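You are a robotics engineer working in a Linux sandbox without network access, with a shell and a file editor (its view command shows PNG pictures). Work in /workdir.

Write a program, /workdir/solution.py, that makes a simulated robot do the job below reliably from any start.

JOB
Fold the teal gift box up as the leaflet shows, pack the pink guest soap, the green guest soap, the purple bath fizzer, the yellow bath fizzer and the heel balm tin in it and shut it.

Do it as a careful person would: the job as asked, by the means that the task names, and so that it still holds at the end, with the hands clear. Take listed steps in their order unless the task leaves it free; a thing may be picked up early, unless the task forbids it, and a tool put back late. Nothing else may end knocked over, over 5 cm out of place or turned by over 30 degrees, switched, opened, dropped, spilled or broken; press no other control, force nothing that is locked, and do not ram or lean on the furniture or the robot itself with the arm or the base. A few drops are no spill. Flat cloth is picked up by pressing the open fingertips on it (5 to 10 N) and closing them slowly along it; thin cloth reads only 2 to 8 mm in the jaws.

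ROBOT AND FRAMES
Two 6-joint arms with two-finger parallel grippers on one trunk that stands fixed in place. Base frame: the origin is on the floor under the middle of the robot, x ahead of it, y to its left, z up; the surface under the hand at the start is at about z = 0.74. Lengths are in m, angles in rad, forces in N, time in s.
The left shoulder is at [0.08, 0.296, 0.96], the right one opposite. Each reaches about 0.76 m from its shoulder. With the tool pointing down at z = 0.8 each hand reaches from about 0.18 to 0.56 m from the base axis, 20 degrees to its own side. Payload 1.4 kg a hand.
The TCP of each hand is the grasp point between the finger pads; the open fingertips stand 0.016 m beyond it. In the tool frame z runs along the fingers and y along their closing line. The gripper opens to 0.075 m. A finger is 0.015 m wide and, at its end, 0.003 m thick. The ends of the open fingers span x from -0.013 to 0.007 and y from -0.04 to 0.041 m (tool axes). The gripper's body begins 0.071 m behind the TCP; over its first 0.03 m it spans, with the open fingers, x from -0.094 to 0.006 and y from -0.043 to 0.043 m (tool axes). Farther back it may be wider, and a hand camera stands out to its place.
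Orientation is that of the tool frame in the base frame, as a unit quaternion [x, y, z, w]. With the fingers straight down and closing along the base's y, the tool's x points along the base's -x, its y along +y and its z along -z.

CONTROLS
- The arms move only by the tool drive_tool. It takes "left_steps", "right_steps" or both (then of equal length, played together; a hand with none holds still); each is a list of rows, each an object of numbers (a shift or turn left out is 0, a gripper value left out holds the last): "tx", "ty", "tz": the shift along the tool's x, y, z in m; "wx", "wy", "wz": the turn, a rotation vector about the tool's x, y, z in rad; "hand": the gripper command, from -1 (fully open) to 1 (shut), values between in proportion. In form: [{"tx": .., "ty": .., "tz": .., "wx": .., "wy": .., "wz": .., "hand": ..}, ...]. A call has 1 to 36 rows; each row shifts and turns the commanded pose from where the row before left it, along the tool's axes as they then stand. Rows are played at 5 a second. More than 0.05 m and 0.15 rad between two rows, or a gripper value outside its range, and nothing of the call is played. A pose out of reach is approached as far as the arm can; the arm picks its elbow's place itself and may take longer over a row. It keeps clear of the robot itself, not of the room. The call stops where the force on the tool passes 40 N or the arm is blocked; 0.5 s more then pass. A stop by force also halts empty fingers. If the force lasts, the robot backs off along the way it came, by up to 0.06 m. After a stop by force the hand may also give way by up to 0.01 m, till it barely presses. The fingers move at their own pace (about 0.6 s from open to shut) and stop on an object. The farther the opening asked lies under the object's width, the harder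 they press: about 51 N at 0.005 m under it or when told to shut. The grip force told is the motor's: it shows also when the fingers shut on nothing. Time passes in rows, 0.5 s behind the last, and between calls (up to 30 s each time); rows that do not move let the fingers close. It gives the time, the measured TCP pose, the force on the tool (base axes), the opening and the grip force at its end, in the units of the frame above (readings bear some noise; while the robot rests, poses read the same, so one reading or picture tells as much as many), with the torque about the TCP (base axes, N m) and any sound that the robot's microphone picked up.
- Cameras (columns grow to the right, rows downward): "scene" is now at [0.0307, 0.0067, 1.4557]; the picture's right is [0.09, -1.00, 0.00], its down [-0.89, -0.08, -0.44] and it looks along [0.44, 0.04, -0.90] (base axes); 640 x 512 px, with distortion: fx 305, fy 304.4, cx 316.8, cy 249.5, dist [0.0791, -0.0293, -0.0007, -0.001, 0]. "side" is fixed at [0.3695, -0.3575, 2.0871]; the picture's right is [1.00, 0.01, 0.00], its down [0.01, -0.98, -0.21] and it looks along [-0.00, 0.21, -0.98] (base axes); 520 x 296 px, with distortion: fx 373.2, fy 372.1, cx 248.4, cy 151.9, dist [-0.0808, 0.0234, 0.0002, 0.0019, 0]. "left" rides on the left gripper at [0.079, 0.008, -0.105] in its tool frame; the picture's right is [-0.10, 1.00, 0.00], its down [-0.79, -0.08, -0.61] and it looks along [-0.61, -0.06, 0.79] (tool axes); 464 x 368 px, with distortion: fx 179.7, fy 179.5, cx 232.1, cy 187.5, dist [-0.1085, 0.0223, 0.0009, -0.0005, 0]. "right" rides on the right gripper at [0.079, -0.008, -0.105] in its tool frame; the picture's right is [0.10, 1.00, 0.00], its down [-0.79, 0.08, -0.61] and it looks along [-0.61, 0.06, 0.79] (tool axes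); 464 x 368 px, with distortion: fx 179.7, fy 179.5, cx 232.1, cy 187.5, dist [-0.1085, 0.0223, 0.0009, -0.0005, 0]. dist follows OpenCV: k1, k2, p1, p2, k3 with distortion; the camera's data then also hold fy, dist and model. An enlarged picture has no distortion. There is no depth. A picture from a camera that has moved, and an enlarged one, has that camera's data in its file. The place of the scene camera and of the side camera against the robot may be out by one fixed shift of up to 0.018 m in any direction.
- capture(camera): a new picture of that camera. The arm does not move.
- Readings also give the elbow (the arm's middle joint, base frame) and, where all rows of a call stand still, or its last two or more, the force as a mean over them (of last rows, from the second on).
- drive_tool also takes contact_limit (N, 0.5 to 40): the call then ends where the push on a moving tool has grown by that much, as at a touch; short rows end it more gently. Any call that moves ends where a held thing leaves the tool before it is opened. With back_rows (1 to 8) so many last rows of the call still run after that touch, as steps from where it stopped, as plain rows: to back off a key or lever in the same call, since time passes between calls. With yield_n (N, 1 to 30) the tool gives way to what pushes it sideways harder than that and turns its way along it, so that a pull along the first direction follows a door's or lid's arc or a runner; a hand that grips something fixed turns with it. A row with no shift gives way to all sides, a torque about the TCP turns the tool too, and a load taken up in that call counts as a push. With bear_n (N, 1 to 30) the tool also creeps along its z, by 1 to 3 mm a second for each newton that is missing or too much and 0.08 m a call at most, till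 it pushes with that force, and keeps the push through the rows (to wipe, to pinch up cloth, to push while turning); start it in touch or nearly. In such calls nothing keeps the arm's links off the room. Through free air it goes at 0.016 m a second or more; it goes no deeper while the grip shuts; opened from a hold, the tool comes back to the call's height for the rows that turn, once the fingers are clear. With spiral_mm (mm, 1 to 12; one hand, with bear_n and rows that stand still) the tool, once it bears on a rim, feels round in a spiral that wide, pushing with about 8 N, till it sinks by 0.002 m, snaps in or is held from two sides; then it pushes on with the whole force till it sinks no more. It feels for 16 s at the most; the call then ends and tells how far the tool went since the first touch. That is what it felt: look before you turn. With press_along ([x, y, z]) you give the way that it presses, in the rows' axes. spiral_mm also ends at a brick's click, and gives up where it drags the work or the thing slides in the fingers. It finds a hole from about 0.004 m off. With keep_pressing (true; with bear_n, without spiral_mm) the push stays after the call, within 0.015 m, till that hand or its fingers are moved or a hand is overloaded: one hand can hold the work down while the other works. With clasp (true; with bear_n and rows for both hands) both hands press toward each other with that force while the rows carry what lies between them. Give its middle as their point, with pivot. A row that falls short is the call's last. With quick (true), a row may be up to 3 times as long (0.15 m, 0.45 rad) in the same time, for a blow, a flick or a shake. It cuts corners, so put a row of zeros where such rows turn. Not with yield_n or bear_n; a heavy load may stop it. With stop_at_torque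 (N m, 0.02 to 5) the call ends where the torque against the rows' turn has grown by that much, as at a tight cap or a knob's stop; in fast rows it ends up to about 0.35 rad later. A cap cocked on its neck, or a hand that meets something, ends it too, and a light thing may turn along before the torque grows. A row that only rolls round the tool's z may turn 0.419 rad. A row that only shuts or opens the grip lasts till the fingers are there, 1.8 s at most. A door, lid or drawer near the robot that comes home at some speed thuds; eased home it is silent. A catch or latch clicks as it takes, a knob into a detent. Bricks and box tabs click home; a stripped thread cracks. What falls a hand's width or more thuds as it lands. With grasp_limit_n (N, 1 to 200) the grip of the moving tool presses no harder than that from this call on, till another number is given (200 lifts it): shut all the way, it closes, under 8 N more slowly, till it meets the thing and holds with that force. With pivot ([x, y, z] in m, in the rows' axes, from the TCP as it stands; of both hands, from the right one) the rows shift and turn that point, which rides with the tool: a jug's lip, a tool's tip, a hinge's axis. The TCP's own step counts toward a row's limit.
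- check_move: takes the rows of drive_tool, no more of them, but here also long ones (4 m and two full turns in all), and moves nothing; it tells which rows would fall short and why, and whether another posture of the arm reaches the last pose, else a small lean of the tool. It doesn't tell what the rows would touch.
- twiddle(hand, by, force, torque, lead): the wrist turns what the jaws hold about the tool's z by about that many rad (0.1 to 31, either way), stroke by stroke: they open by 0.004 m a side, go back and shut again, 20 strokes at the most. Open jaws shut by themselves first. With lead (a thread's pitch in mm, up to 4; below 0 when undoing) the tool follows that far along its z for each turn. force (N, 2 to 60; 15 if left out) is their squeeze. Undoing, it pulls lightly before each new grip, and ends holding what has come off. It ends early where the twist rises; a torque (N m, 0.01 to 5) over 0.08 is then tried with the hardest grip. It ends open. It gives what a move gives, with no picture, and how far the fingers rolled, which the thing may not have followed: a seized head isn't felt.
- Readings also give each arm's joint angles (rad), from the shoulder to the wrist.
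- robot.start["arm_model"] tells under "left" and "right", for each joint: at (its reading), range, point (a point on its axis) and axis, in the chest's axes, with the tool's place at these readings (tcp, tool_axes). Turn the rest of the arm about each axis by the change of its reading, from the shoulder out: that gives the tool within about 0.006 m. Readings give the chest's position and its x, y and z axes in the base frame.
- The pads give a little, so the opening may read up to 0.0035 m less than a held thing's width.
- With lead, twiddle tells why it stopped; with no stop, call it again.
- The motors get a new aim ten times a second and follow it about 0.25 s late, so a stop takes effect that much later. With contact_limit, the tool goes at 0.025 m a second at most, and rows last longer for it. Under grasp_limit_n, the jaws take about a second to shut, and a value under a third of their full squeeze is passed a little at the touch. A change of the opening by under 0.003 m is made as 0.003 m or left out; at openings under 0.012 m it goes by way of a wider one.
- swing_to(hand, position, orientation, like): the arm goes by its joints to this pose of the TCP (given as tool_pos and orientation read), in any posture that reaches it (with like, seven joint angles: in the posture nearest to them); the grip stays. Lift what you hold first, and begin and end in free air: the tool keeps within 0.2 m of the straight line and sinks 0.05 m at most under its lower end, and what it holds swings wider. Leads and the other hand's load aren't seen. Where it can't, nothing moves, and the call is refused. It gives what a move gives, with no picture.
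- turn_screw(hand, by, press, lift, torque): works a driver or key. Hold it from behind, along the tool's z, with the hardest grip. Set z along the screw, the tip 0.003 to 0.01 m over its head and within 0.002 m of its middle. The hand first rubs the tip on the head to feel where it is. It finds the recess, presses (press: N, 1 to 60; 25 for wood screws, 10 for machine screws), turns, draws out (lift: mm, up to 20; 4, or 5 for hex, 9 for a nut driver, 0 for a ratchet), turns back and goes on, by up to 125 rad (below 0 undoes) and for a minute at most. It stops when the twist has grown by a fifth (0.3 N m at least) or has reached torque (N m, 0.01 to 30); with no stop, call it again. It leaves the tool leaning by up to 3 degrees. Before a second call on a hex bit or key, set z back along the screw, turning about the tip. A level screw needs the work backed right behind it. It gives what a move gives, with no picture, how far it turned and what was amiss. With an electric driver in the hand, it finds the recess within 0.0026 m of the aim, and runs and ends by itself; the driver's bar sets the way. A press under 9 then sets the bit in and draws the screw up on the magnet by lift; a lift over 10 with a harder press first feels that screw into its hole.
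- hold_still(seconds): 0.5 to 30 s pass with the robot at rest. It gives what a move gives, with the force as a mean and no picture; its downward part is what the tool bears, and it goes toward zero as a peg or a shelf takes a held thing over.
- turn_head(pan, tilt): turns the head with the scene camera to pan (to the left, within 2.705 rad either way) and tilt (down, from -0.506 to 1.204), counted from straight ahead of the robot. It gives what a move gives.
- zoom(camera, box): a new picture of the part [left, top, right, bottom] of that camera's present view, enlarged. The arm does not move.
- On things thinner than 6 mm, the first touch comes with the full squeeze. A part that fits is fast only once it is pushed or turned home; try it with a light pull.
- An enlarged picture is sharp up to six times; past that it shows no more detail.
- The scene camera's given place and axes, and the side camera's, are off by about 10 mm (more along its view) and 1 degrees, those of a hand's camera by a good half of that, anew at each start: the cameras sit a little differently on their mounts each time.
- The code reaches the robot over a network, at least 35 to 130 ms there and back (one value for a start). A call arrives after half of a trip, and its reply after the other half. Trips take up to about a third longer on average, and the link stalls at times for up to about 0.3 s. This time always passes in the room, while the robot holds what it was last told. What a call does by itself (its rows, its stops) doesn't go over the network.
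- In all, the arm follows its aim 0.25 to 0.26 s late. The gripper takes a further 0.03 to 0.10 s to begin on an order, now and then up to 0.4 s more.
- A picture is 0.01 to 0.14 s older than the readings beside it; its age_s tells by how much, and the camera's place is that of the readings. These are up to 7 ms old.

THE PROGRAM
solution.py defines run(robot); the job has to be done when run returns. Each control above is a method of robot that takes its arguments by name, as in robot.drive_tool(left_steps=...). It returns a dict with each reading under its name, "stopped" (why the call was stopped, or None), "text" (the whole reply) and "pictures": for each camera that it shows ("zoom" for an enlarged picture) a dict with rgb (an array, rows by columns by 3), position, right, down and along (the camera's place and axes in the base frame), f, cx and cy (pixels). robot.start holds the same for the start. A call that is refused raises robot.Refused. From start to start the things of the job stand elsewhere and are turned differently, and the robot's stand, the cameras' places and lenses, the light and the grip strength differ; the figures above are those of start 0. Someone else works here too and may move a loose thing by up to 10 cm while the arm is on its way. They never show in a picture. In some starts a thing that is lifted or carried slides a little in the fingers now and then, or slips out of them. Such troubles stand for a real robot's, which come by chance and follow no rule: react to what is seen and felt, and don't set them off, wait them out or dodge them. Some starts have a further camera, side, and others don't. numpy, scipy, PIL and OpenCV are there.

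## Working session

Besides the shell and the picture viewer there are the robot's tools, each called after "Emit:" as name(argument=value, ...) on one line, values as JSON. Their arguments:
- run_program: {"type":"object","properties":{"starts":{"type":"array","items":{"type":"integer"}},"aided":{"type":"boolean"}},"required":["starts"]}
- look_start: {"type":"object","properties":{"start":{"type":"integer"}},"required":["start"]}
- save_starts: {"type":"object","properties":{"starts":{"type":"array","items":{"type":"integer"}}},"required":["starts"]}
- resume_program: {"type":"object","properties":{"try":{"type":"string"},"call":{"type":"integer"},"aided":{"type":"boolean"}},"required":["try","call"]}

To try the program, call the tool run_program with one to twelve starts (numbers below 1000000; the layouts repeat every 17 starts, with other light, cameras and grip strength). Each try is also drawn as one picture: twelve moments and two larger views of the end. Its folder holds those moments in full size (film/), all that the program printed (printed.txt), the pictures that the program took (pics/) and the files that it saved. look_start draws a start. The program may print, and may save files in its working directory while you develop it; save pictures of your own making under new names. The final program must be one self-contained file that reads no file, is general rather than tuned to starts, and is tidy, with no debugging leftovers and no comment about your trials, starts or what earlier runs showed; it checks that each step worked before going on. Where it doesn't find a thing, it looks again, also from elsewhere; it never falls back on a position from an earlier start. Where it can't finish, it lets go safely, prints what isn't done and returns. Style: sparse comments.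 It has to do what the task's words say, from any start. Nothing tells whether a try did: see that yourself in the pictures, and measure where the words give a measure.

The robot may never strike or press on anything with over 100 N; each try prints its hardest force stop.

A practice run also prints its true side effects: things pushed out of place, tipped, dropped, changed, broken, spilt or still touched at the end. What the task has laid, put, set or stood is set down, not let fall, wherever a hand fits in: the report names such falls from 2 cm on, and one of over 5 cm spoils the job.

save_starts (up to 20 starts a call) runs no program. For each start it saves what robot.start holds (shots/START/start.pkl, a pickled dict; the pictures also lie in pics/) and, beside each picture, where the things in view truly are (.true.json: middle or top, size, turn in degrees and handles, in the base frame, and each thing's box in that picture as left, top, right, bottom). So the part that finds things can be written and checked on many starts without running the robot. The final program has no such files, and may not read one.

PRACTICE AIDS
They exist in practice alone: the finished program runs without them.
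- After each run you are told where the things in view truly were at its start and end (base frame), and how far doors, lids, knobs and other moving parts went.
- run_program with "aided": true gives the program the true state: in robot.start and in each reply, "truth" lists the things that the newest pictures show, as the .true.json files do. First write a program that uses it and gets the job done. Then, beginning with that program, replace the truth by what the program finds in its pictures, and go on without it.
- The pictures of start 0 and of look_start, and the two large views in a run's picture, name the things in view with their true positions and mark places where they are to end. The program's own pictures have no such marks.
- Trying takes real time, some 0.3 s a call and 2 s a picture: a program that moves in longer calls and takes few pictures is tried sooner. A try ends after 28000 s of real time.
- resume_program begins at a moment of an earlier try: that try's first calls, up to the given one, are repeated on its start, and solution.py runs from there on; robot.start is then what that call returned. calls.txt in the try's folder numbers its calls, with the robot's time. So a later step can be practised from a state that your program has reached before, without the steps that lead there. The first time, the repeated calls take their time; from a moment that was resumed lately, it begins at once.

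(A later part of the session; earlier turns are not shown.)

```bash
cd /workdir; ./build.sh final; cat src/10_geometry.py src/20_arm.py src/30_view.py src/60_rig.py
```

```text
"""Folds the teal gift box, packs the five bath treats in it and shuts it.

Arms and cameras are reckoned in metres and radians, the work in millimetres and degrees. The box's
frame lies under the middle of its base, X away from the robot and Y toward the front wall."""
import re
from contextlib import suppress
from typing import NamedTuple

import cv2
import numpy as np
from scipy.ndimage import map_coordinates
from scipy.optimize import least_squares
from scipy.spatial.transform import Rotation as Rot

HANDS = ('left', 'right')
TABLE = 0.74
TIP = np.array([0.001, 0.0, 0.016])
EX, EY, EZ = np.eye(3)


class Snag(Exception):
    """A move did not go through; the step may be tried again."""


class Stuck(Exception):
    """The job cannot go on."""


def unit(v):
    v = np.asarray(v, float)
    return v / np.linalg.norm(v)


def cos(degrees):
    return np.cos(np.radians(degrees))


def sin(degrees):
    return np.sin(np.radians(degrees))


def turn(vector):
    return cv2.Rodrigues(np.array(vector, float))[0]


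def about(axis, degrees):
    return turn(unit(axis) * np.radians(degrees))


def rotvec(R):
    return Rot.from_matrix(R).as_rotvec()


def tool(toward=0, lean=0, camera=180):
    """A hand that points down with its camera on one bearing, then leans its fingers toward another."""
    return about([sin(toward), -cos(toward), 0], lean) @ about(EZ, camera) @ np.diag([1.0, -1.0, -1.0])


class Frame:
    """A place and bearing on the table."""

    def __init__(self, x=0.0, y=0.0, yaw=0.0):
        self.at, self.yaw, self.R = np.array([x, y, 0.0]), yaw, about(EZ, yaw)

    def world(self, points):
        return (np.asarray(points, float) @ self.R.T + self.at) / 1000 + TABLE * EZ

    def local(self, points):
        return ((points - TABLE * EZ) * 1000 - self.at) @ self.R

    def moved(self, x, y, yaw=0.0):
        return Frame(*(self.at + self.R @ [x, y, 0])[:2], self.yaw + yaw)

    def apart(self, other):
        """How far the two differ at the worst, within 150 mm of their middles."""
        return np.linalg.norm(self.at - other.at) + 150 * abs(np.radians(self.yaw - other.yaw))


ROOM = Frame()


class Chain:
    """Kinematics of one arm."""

    def __init__(self, model, chest):
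        keep = [i for i, a in enumerate(model['axis']) if np.linalg.norm(a) > 0.5]
        self.keep = keep
        self.at = np.array(model['at'])[keep]
        self.lo, self.hi = (np.array(model['range'])[keep] + (0.01, -0.01)).T
        self.lo[2] = max(self.lo[2], 0.5)  # The elbow keeps off full stretch.
        self.points = np.array(model['point'])[keep] + chest
        self.axes = np.array([unit(model['axis'][i]) for i in keep])
        self.tcp = np.array(model['tcp']) + chest
        u, _, vt = np.linalg.svd(np.array(model['tool_axes']).T)
        self.R = u @ vt

    def forward(self, q):
        R, t = np.eye(3), np.zeros(3)
        points, axes = np.empty((6, 3)), np.empty((6, 3))
        for i in range(6):
            points[i], axes[i] = R @ self.points[i] + t, R @ self.axes[i]
            Q = cv2.Rodrigues(axes[i] * (q[i] - self.at[i]))[0]
            R, t = Q @ R, Q @ (t - points[i]) + points[i]
        return R @ self.tcp + t, R @ self.R, points, axes

    def inverse(self, p, R, q):
        q = np.array(q, float)
        for _ in range(40):
            pq, Rq, points, axes = self.forward(q)
            e = np.r_[p - pq, 0.2 * cv2.Rodrigues(R @ Rq.T)[0].ravel()]
            miss = np.linalg.norm(e)
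            if miss < 1e-4:
                break
            J = np.vstack([np.cross(axes, pq - points).T, 0.2 * axes.T])
            dq = np.linalg.solve(J.T @ J + 1e-4 * np.eye(6), J.T @ e)
            q = np.clip(q + dq * min(1, 0.4 / np.abs(dq).max()), self.lo, self.hi)
        return q, miss


class Arm(Chain):
    """One arm, with a model of how far its hand truly is from where it is read.

    The error is linear in joint offsets, a shift and lean of the arm's foot, sag under its own
    weight, link lengths, and the seat of the hand camera."""

    MASSES = np.array([1.47, 0.98, 0.47, 0.40, 0.65])
    STIFFNESS = np.array([80.0, 80.0, 80.0, 10.0, 10.0, 10.0])
    FLEX = np.array([0.0025, 0.0011, 0.0014, 0.005, 0.006, 0.003])
    BULGES = ((0.087, 0, -0.117), 0.048), ((-0.046, 0, -0.169), 0.08)
    TRUNK_CORNER = 0.148, 0.848
    OWN = 17
    strain = np.zeros(6)

    def __init__(self, name, start):
        super().__init__(start['arm_model'][name], np.array(start['chest position']))
        self.name = name
        self.shoulder = self.points[0].copy()
        self.forget()
        self.update(start)
        self.aim = self.read

    def forget(self):
        self.info = np.eye(self.OWN + 6)
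        self.sum = np.zeros(self.OWN + 6)
        self.sum[11:15] = 1.0
        self.error = self.sum.copy()

    def update(self, reply):
        h = self.name
        self.read = (np.array(reply[h + '_tool_pos']), Rot.from_quat(reply[h + '_orientation']).as_matrix())
        self.q = np.array(reply[h + '_joint angles'])[self.keep]
        self.force = np.array(reply.get(h + '_mean force', reply[h + '_contact_force']))
        self.width = reply[h + '_grip_width']

    def basis(self, q):
        p, R, P, A = self.forward(q)
        centres = np.array([(P[1] + P[2]) / 2, (P[2] + P[3]) / 2, P[4], P[5], p + R @ [-0.04, 0, -0.08]])
        weights = np.outer(self.MASSES, [0, 0, -9.81])
        load = [np.cross(centres[j - 1:] - P[j], weights[j - 1:]).sum(0) @ A[j] for j in range(1, 5)]
        J = np.vstack([np.cross(A, p - P).T, A.T])
        E = np.eye(3)
        return np.c_[0.03 * J,
                     np.vstack([E * [0.03, 0.03, 0.015], 0 * E]),
                     0.02 * np.vstack([np.cross(E, p - P[0]).T, E])[:, :2],
                     J[:, 1:5] * load * [0.0008, 0.001, 0.003, 0.003],
                     0.004 * np.vstack([np.c_[P[2] - P[1], P[3] - P[2]], np.zeros((3, 2))])]

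    def offset(self, q):
        d = self.basis(q) @ self.error[:self.OWN]
        return d[:3], turn(d[3:])

    @property
    def pose(self):
        """Where the TCP truly is."""
        d, D = self.offset(self.q)
        (at, Q), (to, S) = self.forward(self.q)[:2], self.forward(self.q - self.strain)[:2]
        return self.read[0] + d + to - at, S @ Q.T @ D @ self.read[1]

    @property
    def tip(self):
        p, R = self.pose
        return p + R @ TIP

    def aim_for(self, p, R, q, push=None, point=TIP):
        """The command that truly brings the TCP to this pose and makes the tip push with this force,
        the joint angles there and the shortfall."""
        for _ in range(2):
            d, D = self.offset(q)
            aim = p - d, D.T @ R
            q, miss = self.inverse(*aim, q)
        self.strain = np.zeros(6)
        if push is not None and np.any(push):
            at, Q, P, A = self.forward(q)
            torque = np.cross(A, at + Q @ point - P) @ push
            self.strain = torque * self.FLEX
            to, S = self.forward(q + torque / self.STIFFNESS + self.strain)[:2]
            aim = aim[0] + to - at, S @ Q.T @ aim[1]
        return aim, q, miss

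    def aim_tip(self, point, R, q, push, finger):
        """The command for the fingertips, and its joint angles. At the wrist's limit, the fingers lean outward."""
        for lean in (*range(0, 32, 2), 0):
            S = about(np.cross(point - self.shoulder, EZ), lean) @ R
            aim, there, miss = self.aim_for(point - S @ TIP, S, q, push, TIP + finger / 1000 * EY)
            if miss < 0.001:
                break
        return aim, there

    def reaches(self, frame, at):
        """Whether the arm gets there with some reach to spare and with the hand off the trunk."""
        R, strain = frame.R @ at.turn, self.strain
        p = frame.world(at.point) - R @ TIP
        (aim, S), q, _ = self.aim_for(p, R, self.at, frame.R @ at.push, TIP + at.finger / 1000 * EY)
        miss = self.aim_for(p + 0.011 * unit((p - self.shoulder) * (1, 1, 0)), R, q)[2]
        self.strain = strain
        return miss < 0.001 and all(np.linalg.norm(np.maximum((aim + S @ middle)[::2] - self.TRUNK_CORNER, 0)) > radius
                                    for middle, radius in self.BULGES)

    def compliance(self, point):
        p, R, P, A = self.forward(self.q)
        J = np.cross(A, p + R @ point - P).T
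        return J * (1 / self.STIFFNESS + self.FLEX) @ J.T

    def step_to(self, pose):
        p, R = self.aim
        return np.r_[R.T @ (pose[0] - p), rotvec(R.T @ pose[1])]

    def row(self, step, jaws=None):
        """The row of drive_tool for this step, which from now on counts as made."""
        p, R = self.aim
        self.aim = p + R @ step[:3], R @ turn(step[3:])
        row = dict(zip(('tx', 'ty', 'tz', 'wx', 'wy', 'wz'), map(float, step)))
        return row if jaws is None else {**row, 'hand': float(np.clip(1 - jaws / 37.5, -1, 1))}

    def camera_basis(self, view):
        p, R = self.read
        B = self.basis(self.q)
        B[:3] += np.cross(B[3:].T, view.given[0] - p).T
        return np.c_[B, np.block([[0.005 * R, 0 * R], [0 * R, 0.011 * R]])]

    def place_camera(self, view):
        view.shift(self.camera_basis(view) @ self.error)

    def learn(self, A, y, cov):
        """Takes in a measurement and gives what is left unexplained of it."""
        W = np.linalg.inv(cov)
        self.info += A.T @ W @ A
        self.sum += A.T @ W @ y
        self.error = np.linalg.solve(self.info, self.sum)
        return y - A @ self.error

    def learn_seat(self, view, pixels):
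        """Takes in where the hand camera sees the tips of its own open fingers."""
        p, R = self.read
        corners = p + np.array([[0.0062, s * (self.width / 2 + 0.0013), 0.0157] for s in (-1, 1)]) @ R.T
        seat = self.camera_basis(view)
        seat[:, :self.OWN] = 0

        def seen(e):
            view.shift(seat @ e)
            return view.project(corners)[0].ravel()

        e = np.zeros(len(self.error))
        for _ in range(3):
            A = np.array([(seen(e + 0.01 * d) - seen(e)) / 0.01 for d in np.eye(len(e))]).T
            y = pixels.ravel() - seen(e) + A @ e
            e = np.linalg.solve(A.T @ A + 0.2 * np.eye(len(e)), A.T @ y)
        self.learn(A, y, np.eye(4) * (view.f / 900) ** 2)


class View:
    """A picture and the camera that took it."""

    def __init__(self, picture, balance=1.0):
        self.rgb, self.white = np.float32(np.asarray(picture['rgb']) * balance), 255 * float(np.min(balance))
        self.f, self.cx, self.cy = picture['f'], picture['cx'], picture['cy']
        self.fy = picture.get('fy', self.f)
        self.dist = np.array(picture.get('dist', np.zeros(5)), float)
        u, _, vt = np.linalg.svd(np.c_[picture['right'], picture['down'], picture['along']])
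        self.given = np.array(picture['position'], float), u @ vt
        self.shift(np.zeros(6))

    def shift(self, d):
        self.moved = np.array(d)
        self.p, self.R = self.given[0] + d[:3], turn(d[3:]) @ self.given[1]

    def project(self, P):
        d = (np.atleast_2d(P) - self.p) @ self.R
        z = np.maximum(d[:, 2], 1e-3)
        x, y = d[:, 0] / z, d[:, 1] / z
        r2 = x * x + y * y
        k1, k2, p1, p2, _ = self.dist
        k = 1 + k1 * r2 + k2 * r2 * r2
        u = self.cx + self.f * (x * k + 2 * p1 * x * y + p2 * (r2 + 2 * x * x))
        v = self.cy + self.fy * (y * k + p1 * (r2 + 2 * y * y) + 2 * p2 * x * y)
        h, w = self.rgb.shape[:2]
        return np.c_[u, v], (d[:, 2] > 0.02) & (r2 < 4) & (u > 2) & (v > 2) & (u < w - 3) & (v < h - 3)


def blueness(rgb):
    """About 0.35 on teal, 0 on grey and -0.23 on wood."""
    return (rgb[..., 2] - rgb[..., 0]) / (rgb[..., 2] + rgb[..., 0] + 10)


def is_teal(rgb):
    return (blueness(rgb) > 0.16) & (rgb[..., 1] > 1.2 * rgb[..., 0])


def is_wood(rgb):
    red, green, blue = np.moveaxis(rgb, -1, 0)
    return (abs(blueness(rgb) + 0.26) < 0.16) & (abs(green - blue - 0.68 * (red - blue)) < 0.42 * (red - blue))


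def opened(mask, size):
    return cv2.morphologyEx(np.uint8(mask), cv2.MORPH_OPEN, np.ones((size, size), np.uint8))


def grown(mask, size):
    return cv2.dilate(np.uint8(mask), np.ones((size, size), np.uint8))


def sample(image, uv):
    return map_coordinates(image, [uv[..., 1], uv[..., 0]], order=1, cval=0)


def fingertips(views):
    """Pixels of the two open fingertips, which alone are dark in all these enlarged hand pictures, or None."""
    light = np.max([cv2.GaussianBlur(view.rgb.max(2), (0, 0), 1.0) for view in views], axis=0)
    h, w = light.shape
    dark = np.percentile(light, 8)
    rough = opened(light < dark + 0.35 * (np.median(light[:h // 4]) - dark), 5)
    tips = []
    for left in (0, w // 2):
        n, labels, stats, _ = cv2.connectedComponentsWithStats(rough[:, left:left + w // 2])
        if n < 2:
            return None
        rows, cols = np.nonzero(labels == 1 + stats[1:, cv2.CC_STAT_AREA].argmax())
        top = rows.min()
        if not 12 < top < h - 20:
            return None
        u = cols[rows < top + 3].mean() + left
        v = np.arange(top - 10, top + 8, 0.25)
        line = sample(light, np.c_[np.full(len(v), u), v])
        tips.append([u, v[np.argmax(line < (line[:12].mean() + line[-12:].mean()) / 2)]])
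    across, down = abs(np.subtract(*tips)) / views[0].f
    return np.array(tips) if 0.47 < across < 0.65 and 0.025 < down < 0.07 else None


class At(NamedTuple):
    """A waypoint: the point between the fingertips, the hand's turn, the opening (None keeps it), the force to
    push with, and how far along the closing line that force acts."""
    point: np.ndarray
    turn: np.ndarray
    jaws: float = None
    push: np.ndarray = (0, 0, 0)
    finger: float = 0

    def shifted(self, by):
        return self._replace(point=np.add(self.point, by))

    def backed(self, distance):
        return self.shifted(-distance * self.turn[:, 2])


PARKED = {'left': At((300, 350, 200), tool(), 30), 'right': At((300, -580, 190), tool(camera=135), 30)}


class Rig:
    """The robot: both arms, driven through waypoints, and its cameras."""

    def __init__(self, robot):
        self.robot, self.reply = robot, robot.start
        self.arms = {hand: Arm(hand, robot.start) for hand in HANDS}
        self.goals = {hand: At(arm.tip, arm.pose[1], 1000 * arm.width) for hand, arm in self.arms.items()}
        self.adrift = set()
        self.clicks = 0
        self.scene, self.scene_shift = None, np.zeros(6)
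        self.balance = {camera: np.ones(3) for camera in HANDS + ('scene',)}

    def call(self, control, **arguments):
        reply = getattr(self.robot, control)(**arguments)
        self.clicks += str(reply.get('heard')).count('click')
        if 'left_tool_pos' in reply:
            self.reply = reply
            for arm in self.arms.values():
                arm.update(reply)
        return reply

    def wait(self, seconds):
        self.call('hold_still', seconds=seconds)

    def opening(self, hand):
        return 1000 * self.arms[hand].width

    def overview(self):
        self.scene = View(self.call('capture', camera='scene')['pictures']['scene'], self.balance['scene'])
        self.scene.shift(self.scene_shift)
        return self.scene

    def zoom(self, points, margin):
        """An enlarged scene picture of these points and so many mm round them."""
        self.scene.shift(self.scene_shift)
        uv = self.scene.project(np.vstack([points + np.r_[corner, 0] for corner in oblong(margin / 500)]))[0]
        size = np.array(self.scene.rgb.shape[1::-1])
        half = min((np.ptp(uv, axis=0) / size).max(), 1) * size / 2
        middle = np.clip((uv.min(0) + uv.max(0)) / 2, half, size - half)
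        reply = self.call('zoom', camera='scene', box=[int(v) for v in np.r_[middle - half, middle + half]])
        view = View(reply['pictures']['zoom'], self.balance['scene'])
        view.shift(self.scene_shift)
        return view

    def hand_view(self, hand):
        self.wait(0.5)
        view = View(self.call('capture', camera=hand)['pictures'][hand], self.balance[hand])
        self.arms[hand].place_camera(view)
        return view

    def balance_on_box(self, camera, view):
        """Takes a camera's colour cast out, going by the box's teal."""
        teal = view.rgb[is_teal(view.rgb)]
        if len(teal) > 2000:
            teal = np.median(teal, axis=0)
            self.balance[camera] = self.balance[camera] * (0.47, 1, 1) * teal[1] / teal

    def plan(self, hand, frame, way, pace, swing, ease):
        """The commanded pose and opening for each row."""
        arm, rows, q = self.arms[hand], [], self.arms[hand].q
        for at in way:
            old = self.goals[hand]
            new = self.goals[hand] = At(frame.world(at.point), frame.R @ at.turn,
                                        old.jaws if at.jaws is None else at.jaws, frame.R @ at.push, at.finger)
            spin = rotvec(old.turn.T @ new.turn)
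            changes = 1000 * (new.point - old.point) / pace, spin / swing, (new.push - old.push) / 3
            n = max(1, int(np.ceil(np.linalg.norm(changes, axis=1).max() - 1e-6)))
            for t in np.arange(1, n + 1) / n:
                point, _, jaws, push, finger = (np.add(a, t * np.subtract(b, a)) for a, b in zip(old, new))
                aim, q = arm.aim_tip(point, old.turn @ turn(t * spin), q, push, finger)
                rows.append((aim, jaws if ease and at.jaws is not None else at.jaws))
        return rows

    def go(self, frame, pace=30, swing=0.145, grip=None, ease=False, **ways):
        """Takes one hand or both through their waypoints, at pace mm and swing rad a row at most. The jaws get
        their new opening at once, or bit by bit with ease, and press with grip newtons at most."""
        plans = {hand: self.plan(hand, frame, way, pace, swing, ease) for hand, way in ways.items()}
        options = {} if grip is None else {'grasp_limit_n': grip}
        n, k, slips = max(map(len, plans.values())), 0, 0
        while k < n:
            rows, reached = {hand + '_steps': [] for hand in plans}, []
            while k < n and len(reached) < 36:
                targets = {hand: plan[min(k, len(plan) - 1)] for hand, plan in plans.items()}
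                steps = {hand: self.arms[hand].step_to(aim) for hand, (aim, _) in targets.items()}
                excess = max(1, *(np.linalg.norm(step.reshape(2, 3).T / (0.048, 0.148), axis=0).max()
                                  for step in steps.values()))
                for hand, (_, jaws) in targets.items():
                    rows[hand + '_steps'].append(self.arms[hand].row(steps[hand] / excess, jaws))
                k += int(excess == 1)
                reached.append(k)
            reply = self.call('drive_tool', **rows, **options)
            trouble = reply['stopped'] or ('hand out of reach' in reply['text'] and 'a pose is out of reach')
            if trouble:
                # A stop resets the command of both hands to about where they are.
                for hand, arm in self.arms.items():
                    plans.setdefault(hand, [(arm.aim, None)])
                    arm.aim = arm.read
                self.adrift = set(HANDS)
                row, slips = re.search(r'row (\d+)', reply['text']), slips + 1
                near_enough = re.search(r'(at its end|this posture).*short by 0\.0[01]', reply['text'])
                if not (near_enough or 'left the tool' in trouble) or not row or slips > 12:
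                    for hand, arm in self.arms.items():
                        self.goals[hand] = At(arm.tip, arm.pose[1], self.goals[hand].jaws)
                    raise Snag(trouble)
                k = min(reached[min(int(row[1]), len(reached)) - 1], n - 1)

    def settle(self, hand):
        """Brings a hand in free air onto its goal, against the friction in its joints."""
        arm = self.arms[hand]
        aim = arm.aim
        if hand in self.adrift:
            with suppress(self.robot.Refused):
                self.call('swing_to', hand=hand, position=aim[0].tolist(),
                          orientation=Rot.from_matrix(aim[1]).as_quat().tolist(),
                          like=list(self.reply[hand + '_joint angles']))
                self.adrift.discard(hand)
        q = arm.inverse(*aim, arm.q)[0]
        for _ in range(2):
            if np.linalg.norm(arm.tip - self.goals[hand].point) < 0.0015:
                return
            lag = np.clip(q - arm.inverse(*arm.read, arm.q)[0], -0.025, 0.025)
            poses = [arm.forward(q + lag)[:2]] * 4 + [aim]
            self.call('drive_tool', **{hand + '_steps': [arm.row(arm.step_to(pose)) for pose in poses]})

    def servo(self, frame, hand, way, most=14, extra=(0, 0, 0), **options):
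        """Like go, but what the hand falls short at one waypoint is made up for by pushing harder at the next."""
        arm = self.arms[hand]
        for at in way:
            push = np.add(at.push, extra)
            push = push * min(1, most / max(np.linalg.norm(push), 1e-9))
            self.go(frame, **{hand: [at._replace(push=push)]}, **options)
            (p, R), goal, finger = arm.pose, self.goals[hand], at.finger / 1000 * EY
            short = goal.point + goal.turn @ finger - p - R @ (TIP + finger)
            extra = push - at.push + 0.8 * frame.R.T @ np.linalg.solve(arm.compliance(TIP + finger), short)
        return extra

    def travel(self, frame, hand, at, height=90):
        """Up to a height that clears the work, across with the wrist turning through its middle, and down."""
        old = self.goals[hand]
        start, R = frame.local(old.point), frame.R.T @ old.turn
        above = [point + max(height - point[2], 0) * EZ for point in (start, np.array(at.point, float))]
        way = [At(above[0], R), At(above[1], at.turn, at.jaws), at]
        if np.linalg.norm(rotvec(R.T @ at.turn)) > 2:
            way.insert(1, At((above[0] + above[1]) / 2, frame.R.T @ tool(0, 10), at.jaws))
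        self.go(frame, grip=200, **{hand: way})

    def parked(self, hand):
        return np.linalg.norm(self.goals[hand].point - ROOM.world(PARKED[hand].point)) < 0.03

    def park(self, *hands, height=120):
        for hand in hands:
            if not self.parked(hand):
                self.travel(ROOM, hand, PARKED[hand], height)

    def let_go(self, *hands):
        """Stops pushing, opens the jaws a little and draws the fingers straight back."""
        for hand in hands:
            arm = self.arms[hand]
            here = At(ROOM.local(arm.tip), arm.pose[1], min(self.opening(hand) + 16, 75))
            rise = np.clip(170 - here.point[2], 0, 40) * EZ
            way = [here] * 4 + [here.backed(10).shifted(rise / 2), here.backed(25).shifted(rise)]
            if not self.parked(hand):
                with suppress(Snag):
                    self.go(ROOM, pace=12, grip=200, **{hand: way})
```

```bash
cd /workdir; cat dev/shim.py; cat mp.py; cat ed.py; ls dev; ls runs | tail -20; cat t27.py
```

```text
import pickle, io, sys, time, traceback
np.set_printoptions(suppress=True,linewidth=200,precision=1)
TN={'front wall':'front','right side':'near side','left side':'far side','right front ear':'near front ear','left front ear':'far front ear','right back ear':'near back ear','left back ear':'far back ear','wall top':'top','inner wall':'inner','back wall':'back','lid':'lid','lid flap':'flap','right lid wing':'near wing','left lid wing':'far wing'}
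sh=lambda n:''.join(w[0] for w in n.split()) if ' ' in n else n
D=dict(n=0,truth={},told={},tie=None); LOG=[]; JOB=[]; TR=[]
I=lambda v:','.join(f'{e:.0f}' for e in np.array(v)+0.0)
def tr(*a):
    TR.append(' '.join(map(str,a)))
def tbox():
    b=D['truth'].get('')
    return b and Frame(b['centre'][0]*1000,b['centre'][1]*1000,b['yaw']%360-180)
def where():
    f=sys._getframe(1); out=[]
    while f:
        if isinstance(f.f_locals.get('self'),Bench) and not f.f_code.co_name.startswith(('_','<','go')): out.append(f.f_code.co_name)
        f=f.f_back
    return out[0] if out else ''
def wrap(cls,name):
    def deco(f):
        old=getattr(cls,name); setattr(cls,name,lambda s,*a,**k:f(old,s,*a,**k))
    return deco
@wrap(Rig,'call')
def _(old,s,control,**kw):
    r=old(s,control,**kw); D['n']+=1
    T={t['name'].replace('teal gift box','').strip():t for t in r.get('truth') or []}; D['truth'].update(T); D['fresh']=set(T)
    j=JOB[0]
    LOG.append(dict(n=D['n'],name=control,kw=kw,r={k:v for k,v in r.items() if k!='pictures' or control in('zoom','capture')},fix=s.scene_shift,bal=s.balance,box=j.box and (*j.box.at[:2],j.box.yaw),ang=dict(j.angles),loose=set(j.loose),pose={h:a.pose for h,a in s.arms.items()},err={h:a.error for h,a in s.arms.items()}))
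    new={sh(TN[k]):t['now'] for k,t in sorted(T.items()) if k in TN and abs(t['now']-D['told'].get(sh(TN[k]),0))>1.5}; D['told'].update(new)
    txt=' '.join(f'{k}={v:.0f}' for k,v in new.items())
    if '' in T:
        b=tbox(); t=f"[{I([*b.at[:2],b.yaw])} t{T['']['tilt']}]"
        if t!=D.get('tb'): D['tb']=t; txt=t+' '+txt
    ex=' | '.join(l for l in r['text'].split('\n') if not l.startswith(('t:','left_','right_','chest','head pan','left joints allow','right joints allow','stops so far')))[:170] if control in('drive_tool','hold_still') else ''
    F=j.box or ROOM
    hs=' '.join(f"{h[0]} {I(F.local(a.tip))} e={I(F.R.T@(a.tip-s.goals[h].point)*1000)} F={I(F.R.T@a.force)} w={a.width*1000:.1f}/{s.reply[h+'_grasp_force']:.0f}" for h,a in s.arms.items() if h+'_steps' in kw or kw.get('hand')==h)
    tr(f"#{D['n']} {where()} {'' if control=='drive_tool' else control}",hs,txt,ex)
    return r
@wrap(Rig,'plan')
def _(old,s,hand,frame,way,*a):
    rows=old(s,hand,frame,way,*a)
    if CHECK: CHECK(s,hand,rows)
    return rows
CHECK=None
@wrap(BoxFit,'misfit')
def _(old,s):
    m=old(s)
    if not s.doubt: TR[-1]+=f' glance={m:.3f}'; return m
    G,A=s.state(); T={TN[k]:t['now'] for k,t in D['truth'].items() if k in TN}; b=tbox(); e=''
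    if b and '' in D['fresh']:
        if D['tie'] is None: D['tie']=(G.at,b.at,b.yaw-G.yaw)
        g0,b0,dy=D['tie']; e='err'+str(np.r_[(about(EZ,dy)@(G.at-g0)+b0-b.at)[:2],G.yaw+dy-b.yaw])
    tr(f"   fit {I([*G.at[:2],G.yaw])} moved{s.x[:3]} {e} mis={m:.3f} d={max(s.doubt['x'],s.doubt['y']):.1f}",' '.join(f"{sh(k)}{A[k]:.0f}"+(f"/{T[k]:.0f}" if k in T and abs(T[k]-A[k])>2.5 else '')+('?' if s.doubt[k]>3 else '') for k in s.loose))
    return m
@wrap(Arm,'learn')
def _(old,s,A,y,cov):
    k=np.repeat([1000,57.3],3) if len(y)==6 else 1; pre=y-A@s.error; r=old(s,A,y,cov); tr('   learn',pre*k,r*k); return r
class P(pickle.Pickler):
    def persistent_id(s,o):
        if isinstance(o,type) and globals().get(o.__name__) is o and o.__module__==Rig.__module__: return o.__name__
        if o is JOB[0].rig.robot: return 'ROBOT'
class U(pickle.Unpickler):
    def persistent_load(s,n): return globals()[n]
def mark(name):
    j=JOB[0]; j.rig.wait(0.5); P(open(f'mark_{D["n"]}.pkl','wb')).dump((j,D,name)); tr('MARK',name,D['n'],'t',j.rig.reply['t'])
    print(f"{name}@{D['n']}",end=' ')
def run(robot):
    global ROBOT
    ROBOT=robot; first=0
    if RESUME:
        j,d,first=min((U(open(f'/workdir/runs/{r}.pkl','rb')).load() for r in RESUME.split(',')),key=lambda m:abs(m[0].rig.reply['t']-robot.start['t'])); D.update(d)
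    else: j=Job(Rig(robot))
    JOB.append(j)
    try:
        if MAIN: MAIN(j)
        else:
            for k,(name,step) in list(enumerate(j.steps()))[first:LAST]:
                step(); mark(k+1)
    except (Snag,Stuck) as e:
        print('GAVE UP',D['n'],repr(e)); tr('GAVE UP',repr(e))
    except Exception as e: print('CRASH',D['n'],repr(e)); tr(traceback.format_exc()[-1500:])
    finally:
        pickle.dump(LOG,open('log.pkl','wb')); open('trace.txt','w').write('\n'.join(TR)+'\n')
# mp.py RUN call... : mosaic of the pictures taken at these calls of calls.txt
import sys,glob
from PIL import Image, ImageDraw
r=sys.argv[1]
calls=[int(l.split()[0]) for l in open(f'runs/{r}/calls.txt') if l.split()[-1] in('zoom','capture')]
pics=sorted(p for p in glob.glob(f'runs/{r}/pics/*.png') if '/000_' not in p)
assert len(calls)==len(pics),(len(calls),len(pics))
M=dict(zip(calls,pics))
ns=[]
for a in sys.argv[2:]:
    if '-' in a: lo,hi=map(int,a.split('-')); ns+=[c for c in calls if lo<=c<=hi]
    else: ns.append(int(a))
c=3 if len(ns)<=9 else 4 if len(ns)<=16 else 5; w=1500//c; h=w*4//5
W=Image.new('RGB',(w*c,h*((len(ns)+c-1)//c)))
for i,n in enumerate(ns):
    im=Image.open(M[n]).convert('RGB').resize((w,h)); ImageDraw.Draw(im).text((5,5),str(n),fill='red'); W.paste(im,(i%c*w,i//c*h))
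W.save('/tmp/m.png')
import glob
def sub(f,a,b):
    f=glob.glob(f'/workdir/src/{f}*.py')[0] if '.' not in f else f
    s=open(f).read(); assert s.count(a)==1,(f,a,s.count(a)); open(f,'w').write(s.replace(a,b))
def between(f,a,z,b):
    f=glob.glob(f'/workdir/src/{f}*.py')[0] if '.' not in f else f
    s=open(f).read(); assert s.count(a)==1,(f,a,s.count(a)); i=s.index(a); j=s.index(z,i+1) if z else len(s); open(f,'w').write(s[:i]+b+s[j:])
arm.py
base.py
box.py
e.py
e1.py
e2.py
errfit.py
errfit2.py
exp_lib.py
flatfit.py
guardfit.py
hull.py
kp.py
m1.py
m_snag.py
ops.py
probe.py
reach.py
rect0.py
shim.py
tmpfit.py
view.py
109_start1032
110_start1021
111_start1032
112_start311
113_start1033
113_start1034
113_start1035
113_start1036
113_start1037
113_start1038
113_start1039
113_start1040
113_start1041
113_start1042
113_start1043
113_start1049
114_start1033
114_start1037
114_start1039
115_start1039
import pickle,glob,re,numpy as np,sol_106 as O,sol_new as N
n=0;res={}
for d in sorted(glob.glob('runs/10[45]_*')):
    L=pickle.load(open(d+'/log.pkl','rb')); tr=open(d+'/trace.txt').read()
    kind=sorted(int(n) for n in re.findall(r'^#(\d+) pick capture',tr,re.M))
    if len(kind)!=5: continue
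    for e in L:
        if e['n'] not in kind: continue
        i=kind.index(e['n']); pic=e['r']['pictures']['left']
        p,R=e['pose']['left']; p0=np.array(e['r']['left_tool_pos']) if 'left_tool_pos' in e['r'] else np.array(L[e['n']-2]['r']['left_tool_pos'])
        R0=N.Rot.from_quat(L[e['n']-2]['r']['left_orientation']).as_matrix(); D=R@R0.T
        near=1000*(p+R@N.TIP)[:2]
        for g in (1.,1.2):
            out=[]
            for S in (O,N):
                v=S.View({**pic,'rgb':np.clip(np.asarray(pic['rgb'])*g,0,255)},e['bal']['left']); v.shift(np.r_[p+D@(v.given[0]-p0)-v.given[0],N.rotvec(D)])
                out.append(S.find_treat(v,S.TREATS[i],near,22))
            k=(g,bool(out[0]),bool(out[1]),bool(out[0] and out[1] and np.linalg.norm(out[0].at-out[1].at)>2))
            res.setdefault(k,[]).append(f'{d[14:]}#{e["n"]}:{i}')
for k,v in sorted(res.items()): print(k,len(v),v[:6])
```

```bash
cd /workdir; sed -n '515,560p' runs/113_start1033/calls.txt | awk '{print $1,$NF}' | tr '\n' ';'; python mp.py 113_start1033 520-552
```

```text
515 zoom;516 drive_tool;517 drive_tool;518 hold_still;519 capture;520 drive_tool;521 drive_tool;522 drive_tool;523 drive_tool;524 drive_tool;525 drive_tool;526 drive_tool;527 drive_tool;528 zoom;529 zoom;530 zoom;531 zoom;532 zoom;533 zoom;534 zoom;535 zoom;536 zoom;537 drive_tool;538 hold_still;539 capture;540 drive_tool;541 drive_tool;542 hold_still;543 capture;544 drive_tool;545 zoom;546 drive_tool;547 swing_to;548 hold_still;549 capture;550 drive_tool;551 drive_tool;552 drive_tool;553 zoom;554 zoom;555 zoom;556 zoom;557 zoom;558 zoom;559 zoom;560 zoom;
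```

View /tmp/m.png

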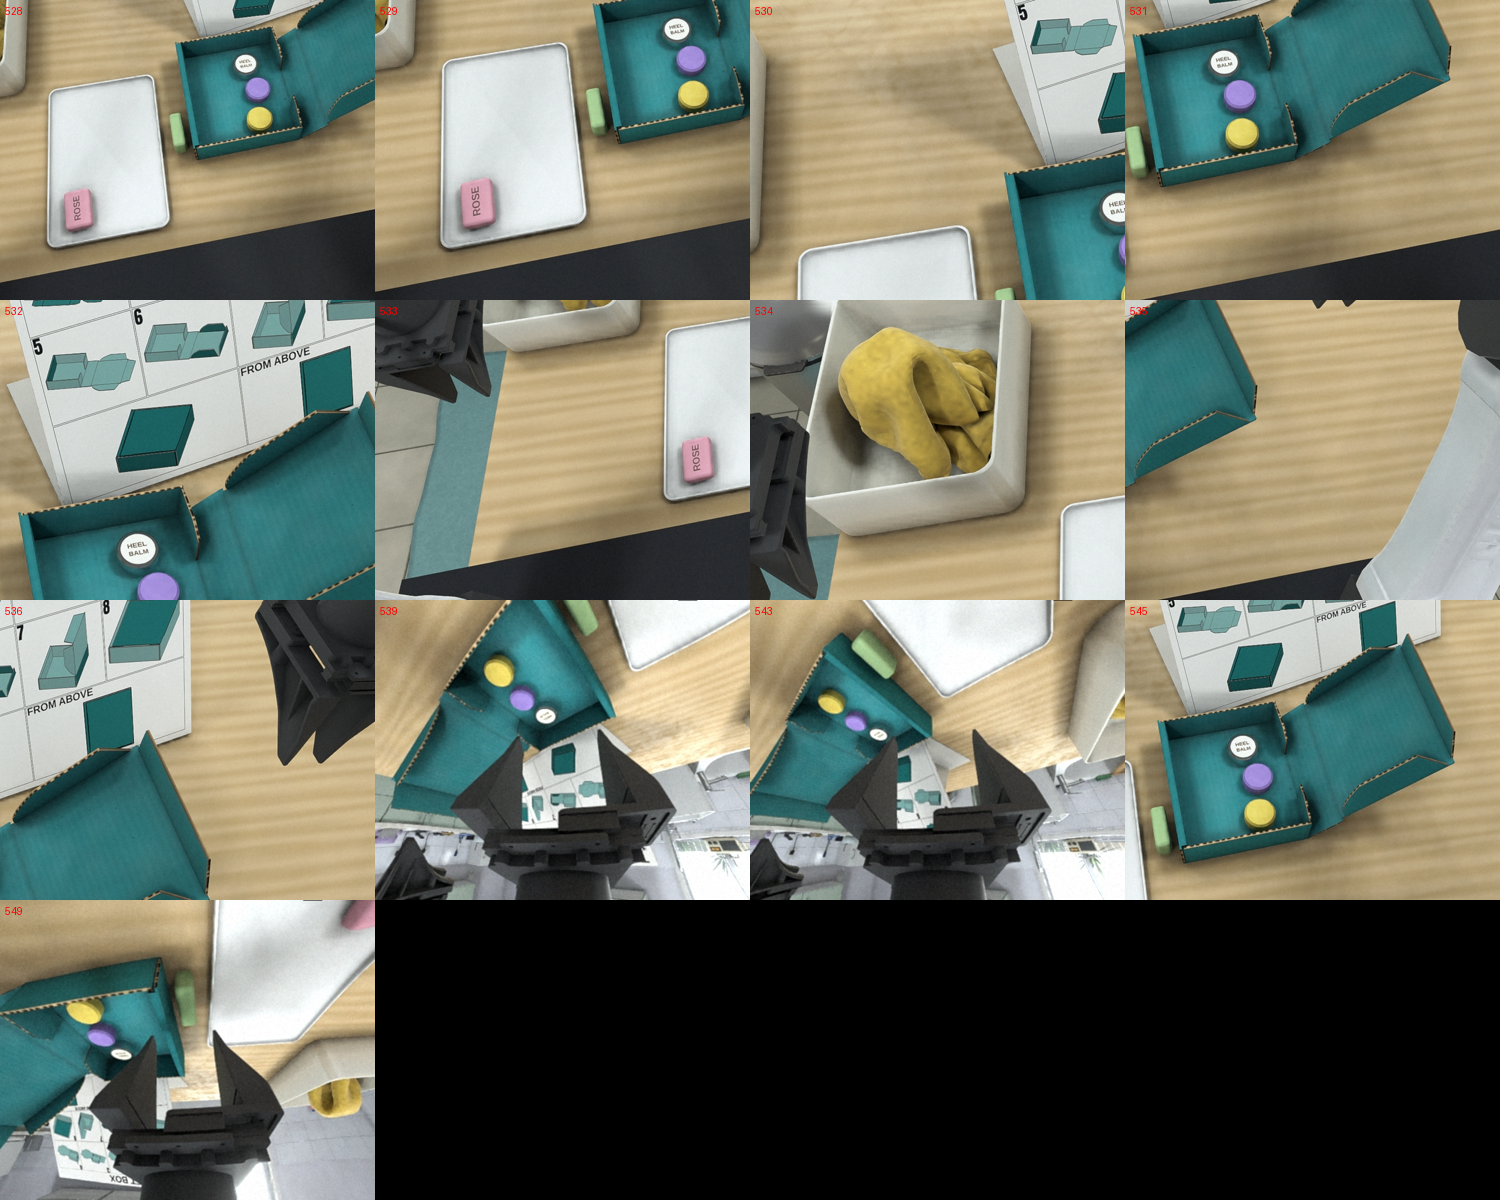

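```bash
cd /workdir; python mp.py 113_start1049 505-560; cp /tmp/m.png /tmp/m1.png; python mp.py 106_start1010 420-445; cp /tmp/m.png /tmp/m2.png; python -c "
from PIL import Image
a=Image.open('/tmp/m1.png');b=Image.open('/tmp/m2.png');print(a.size,b.size)"
```

```text
(1500, 960) (1500, 900)
```

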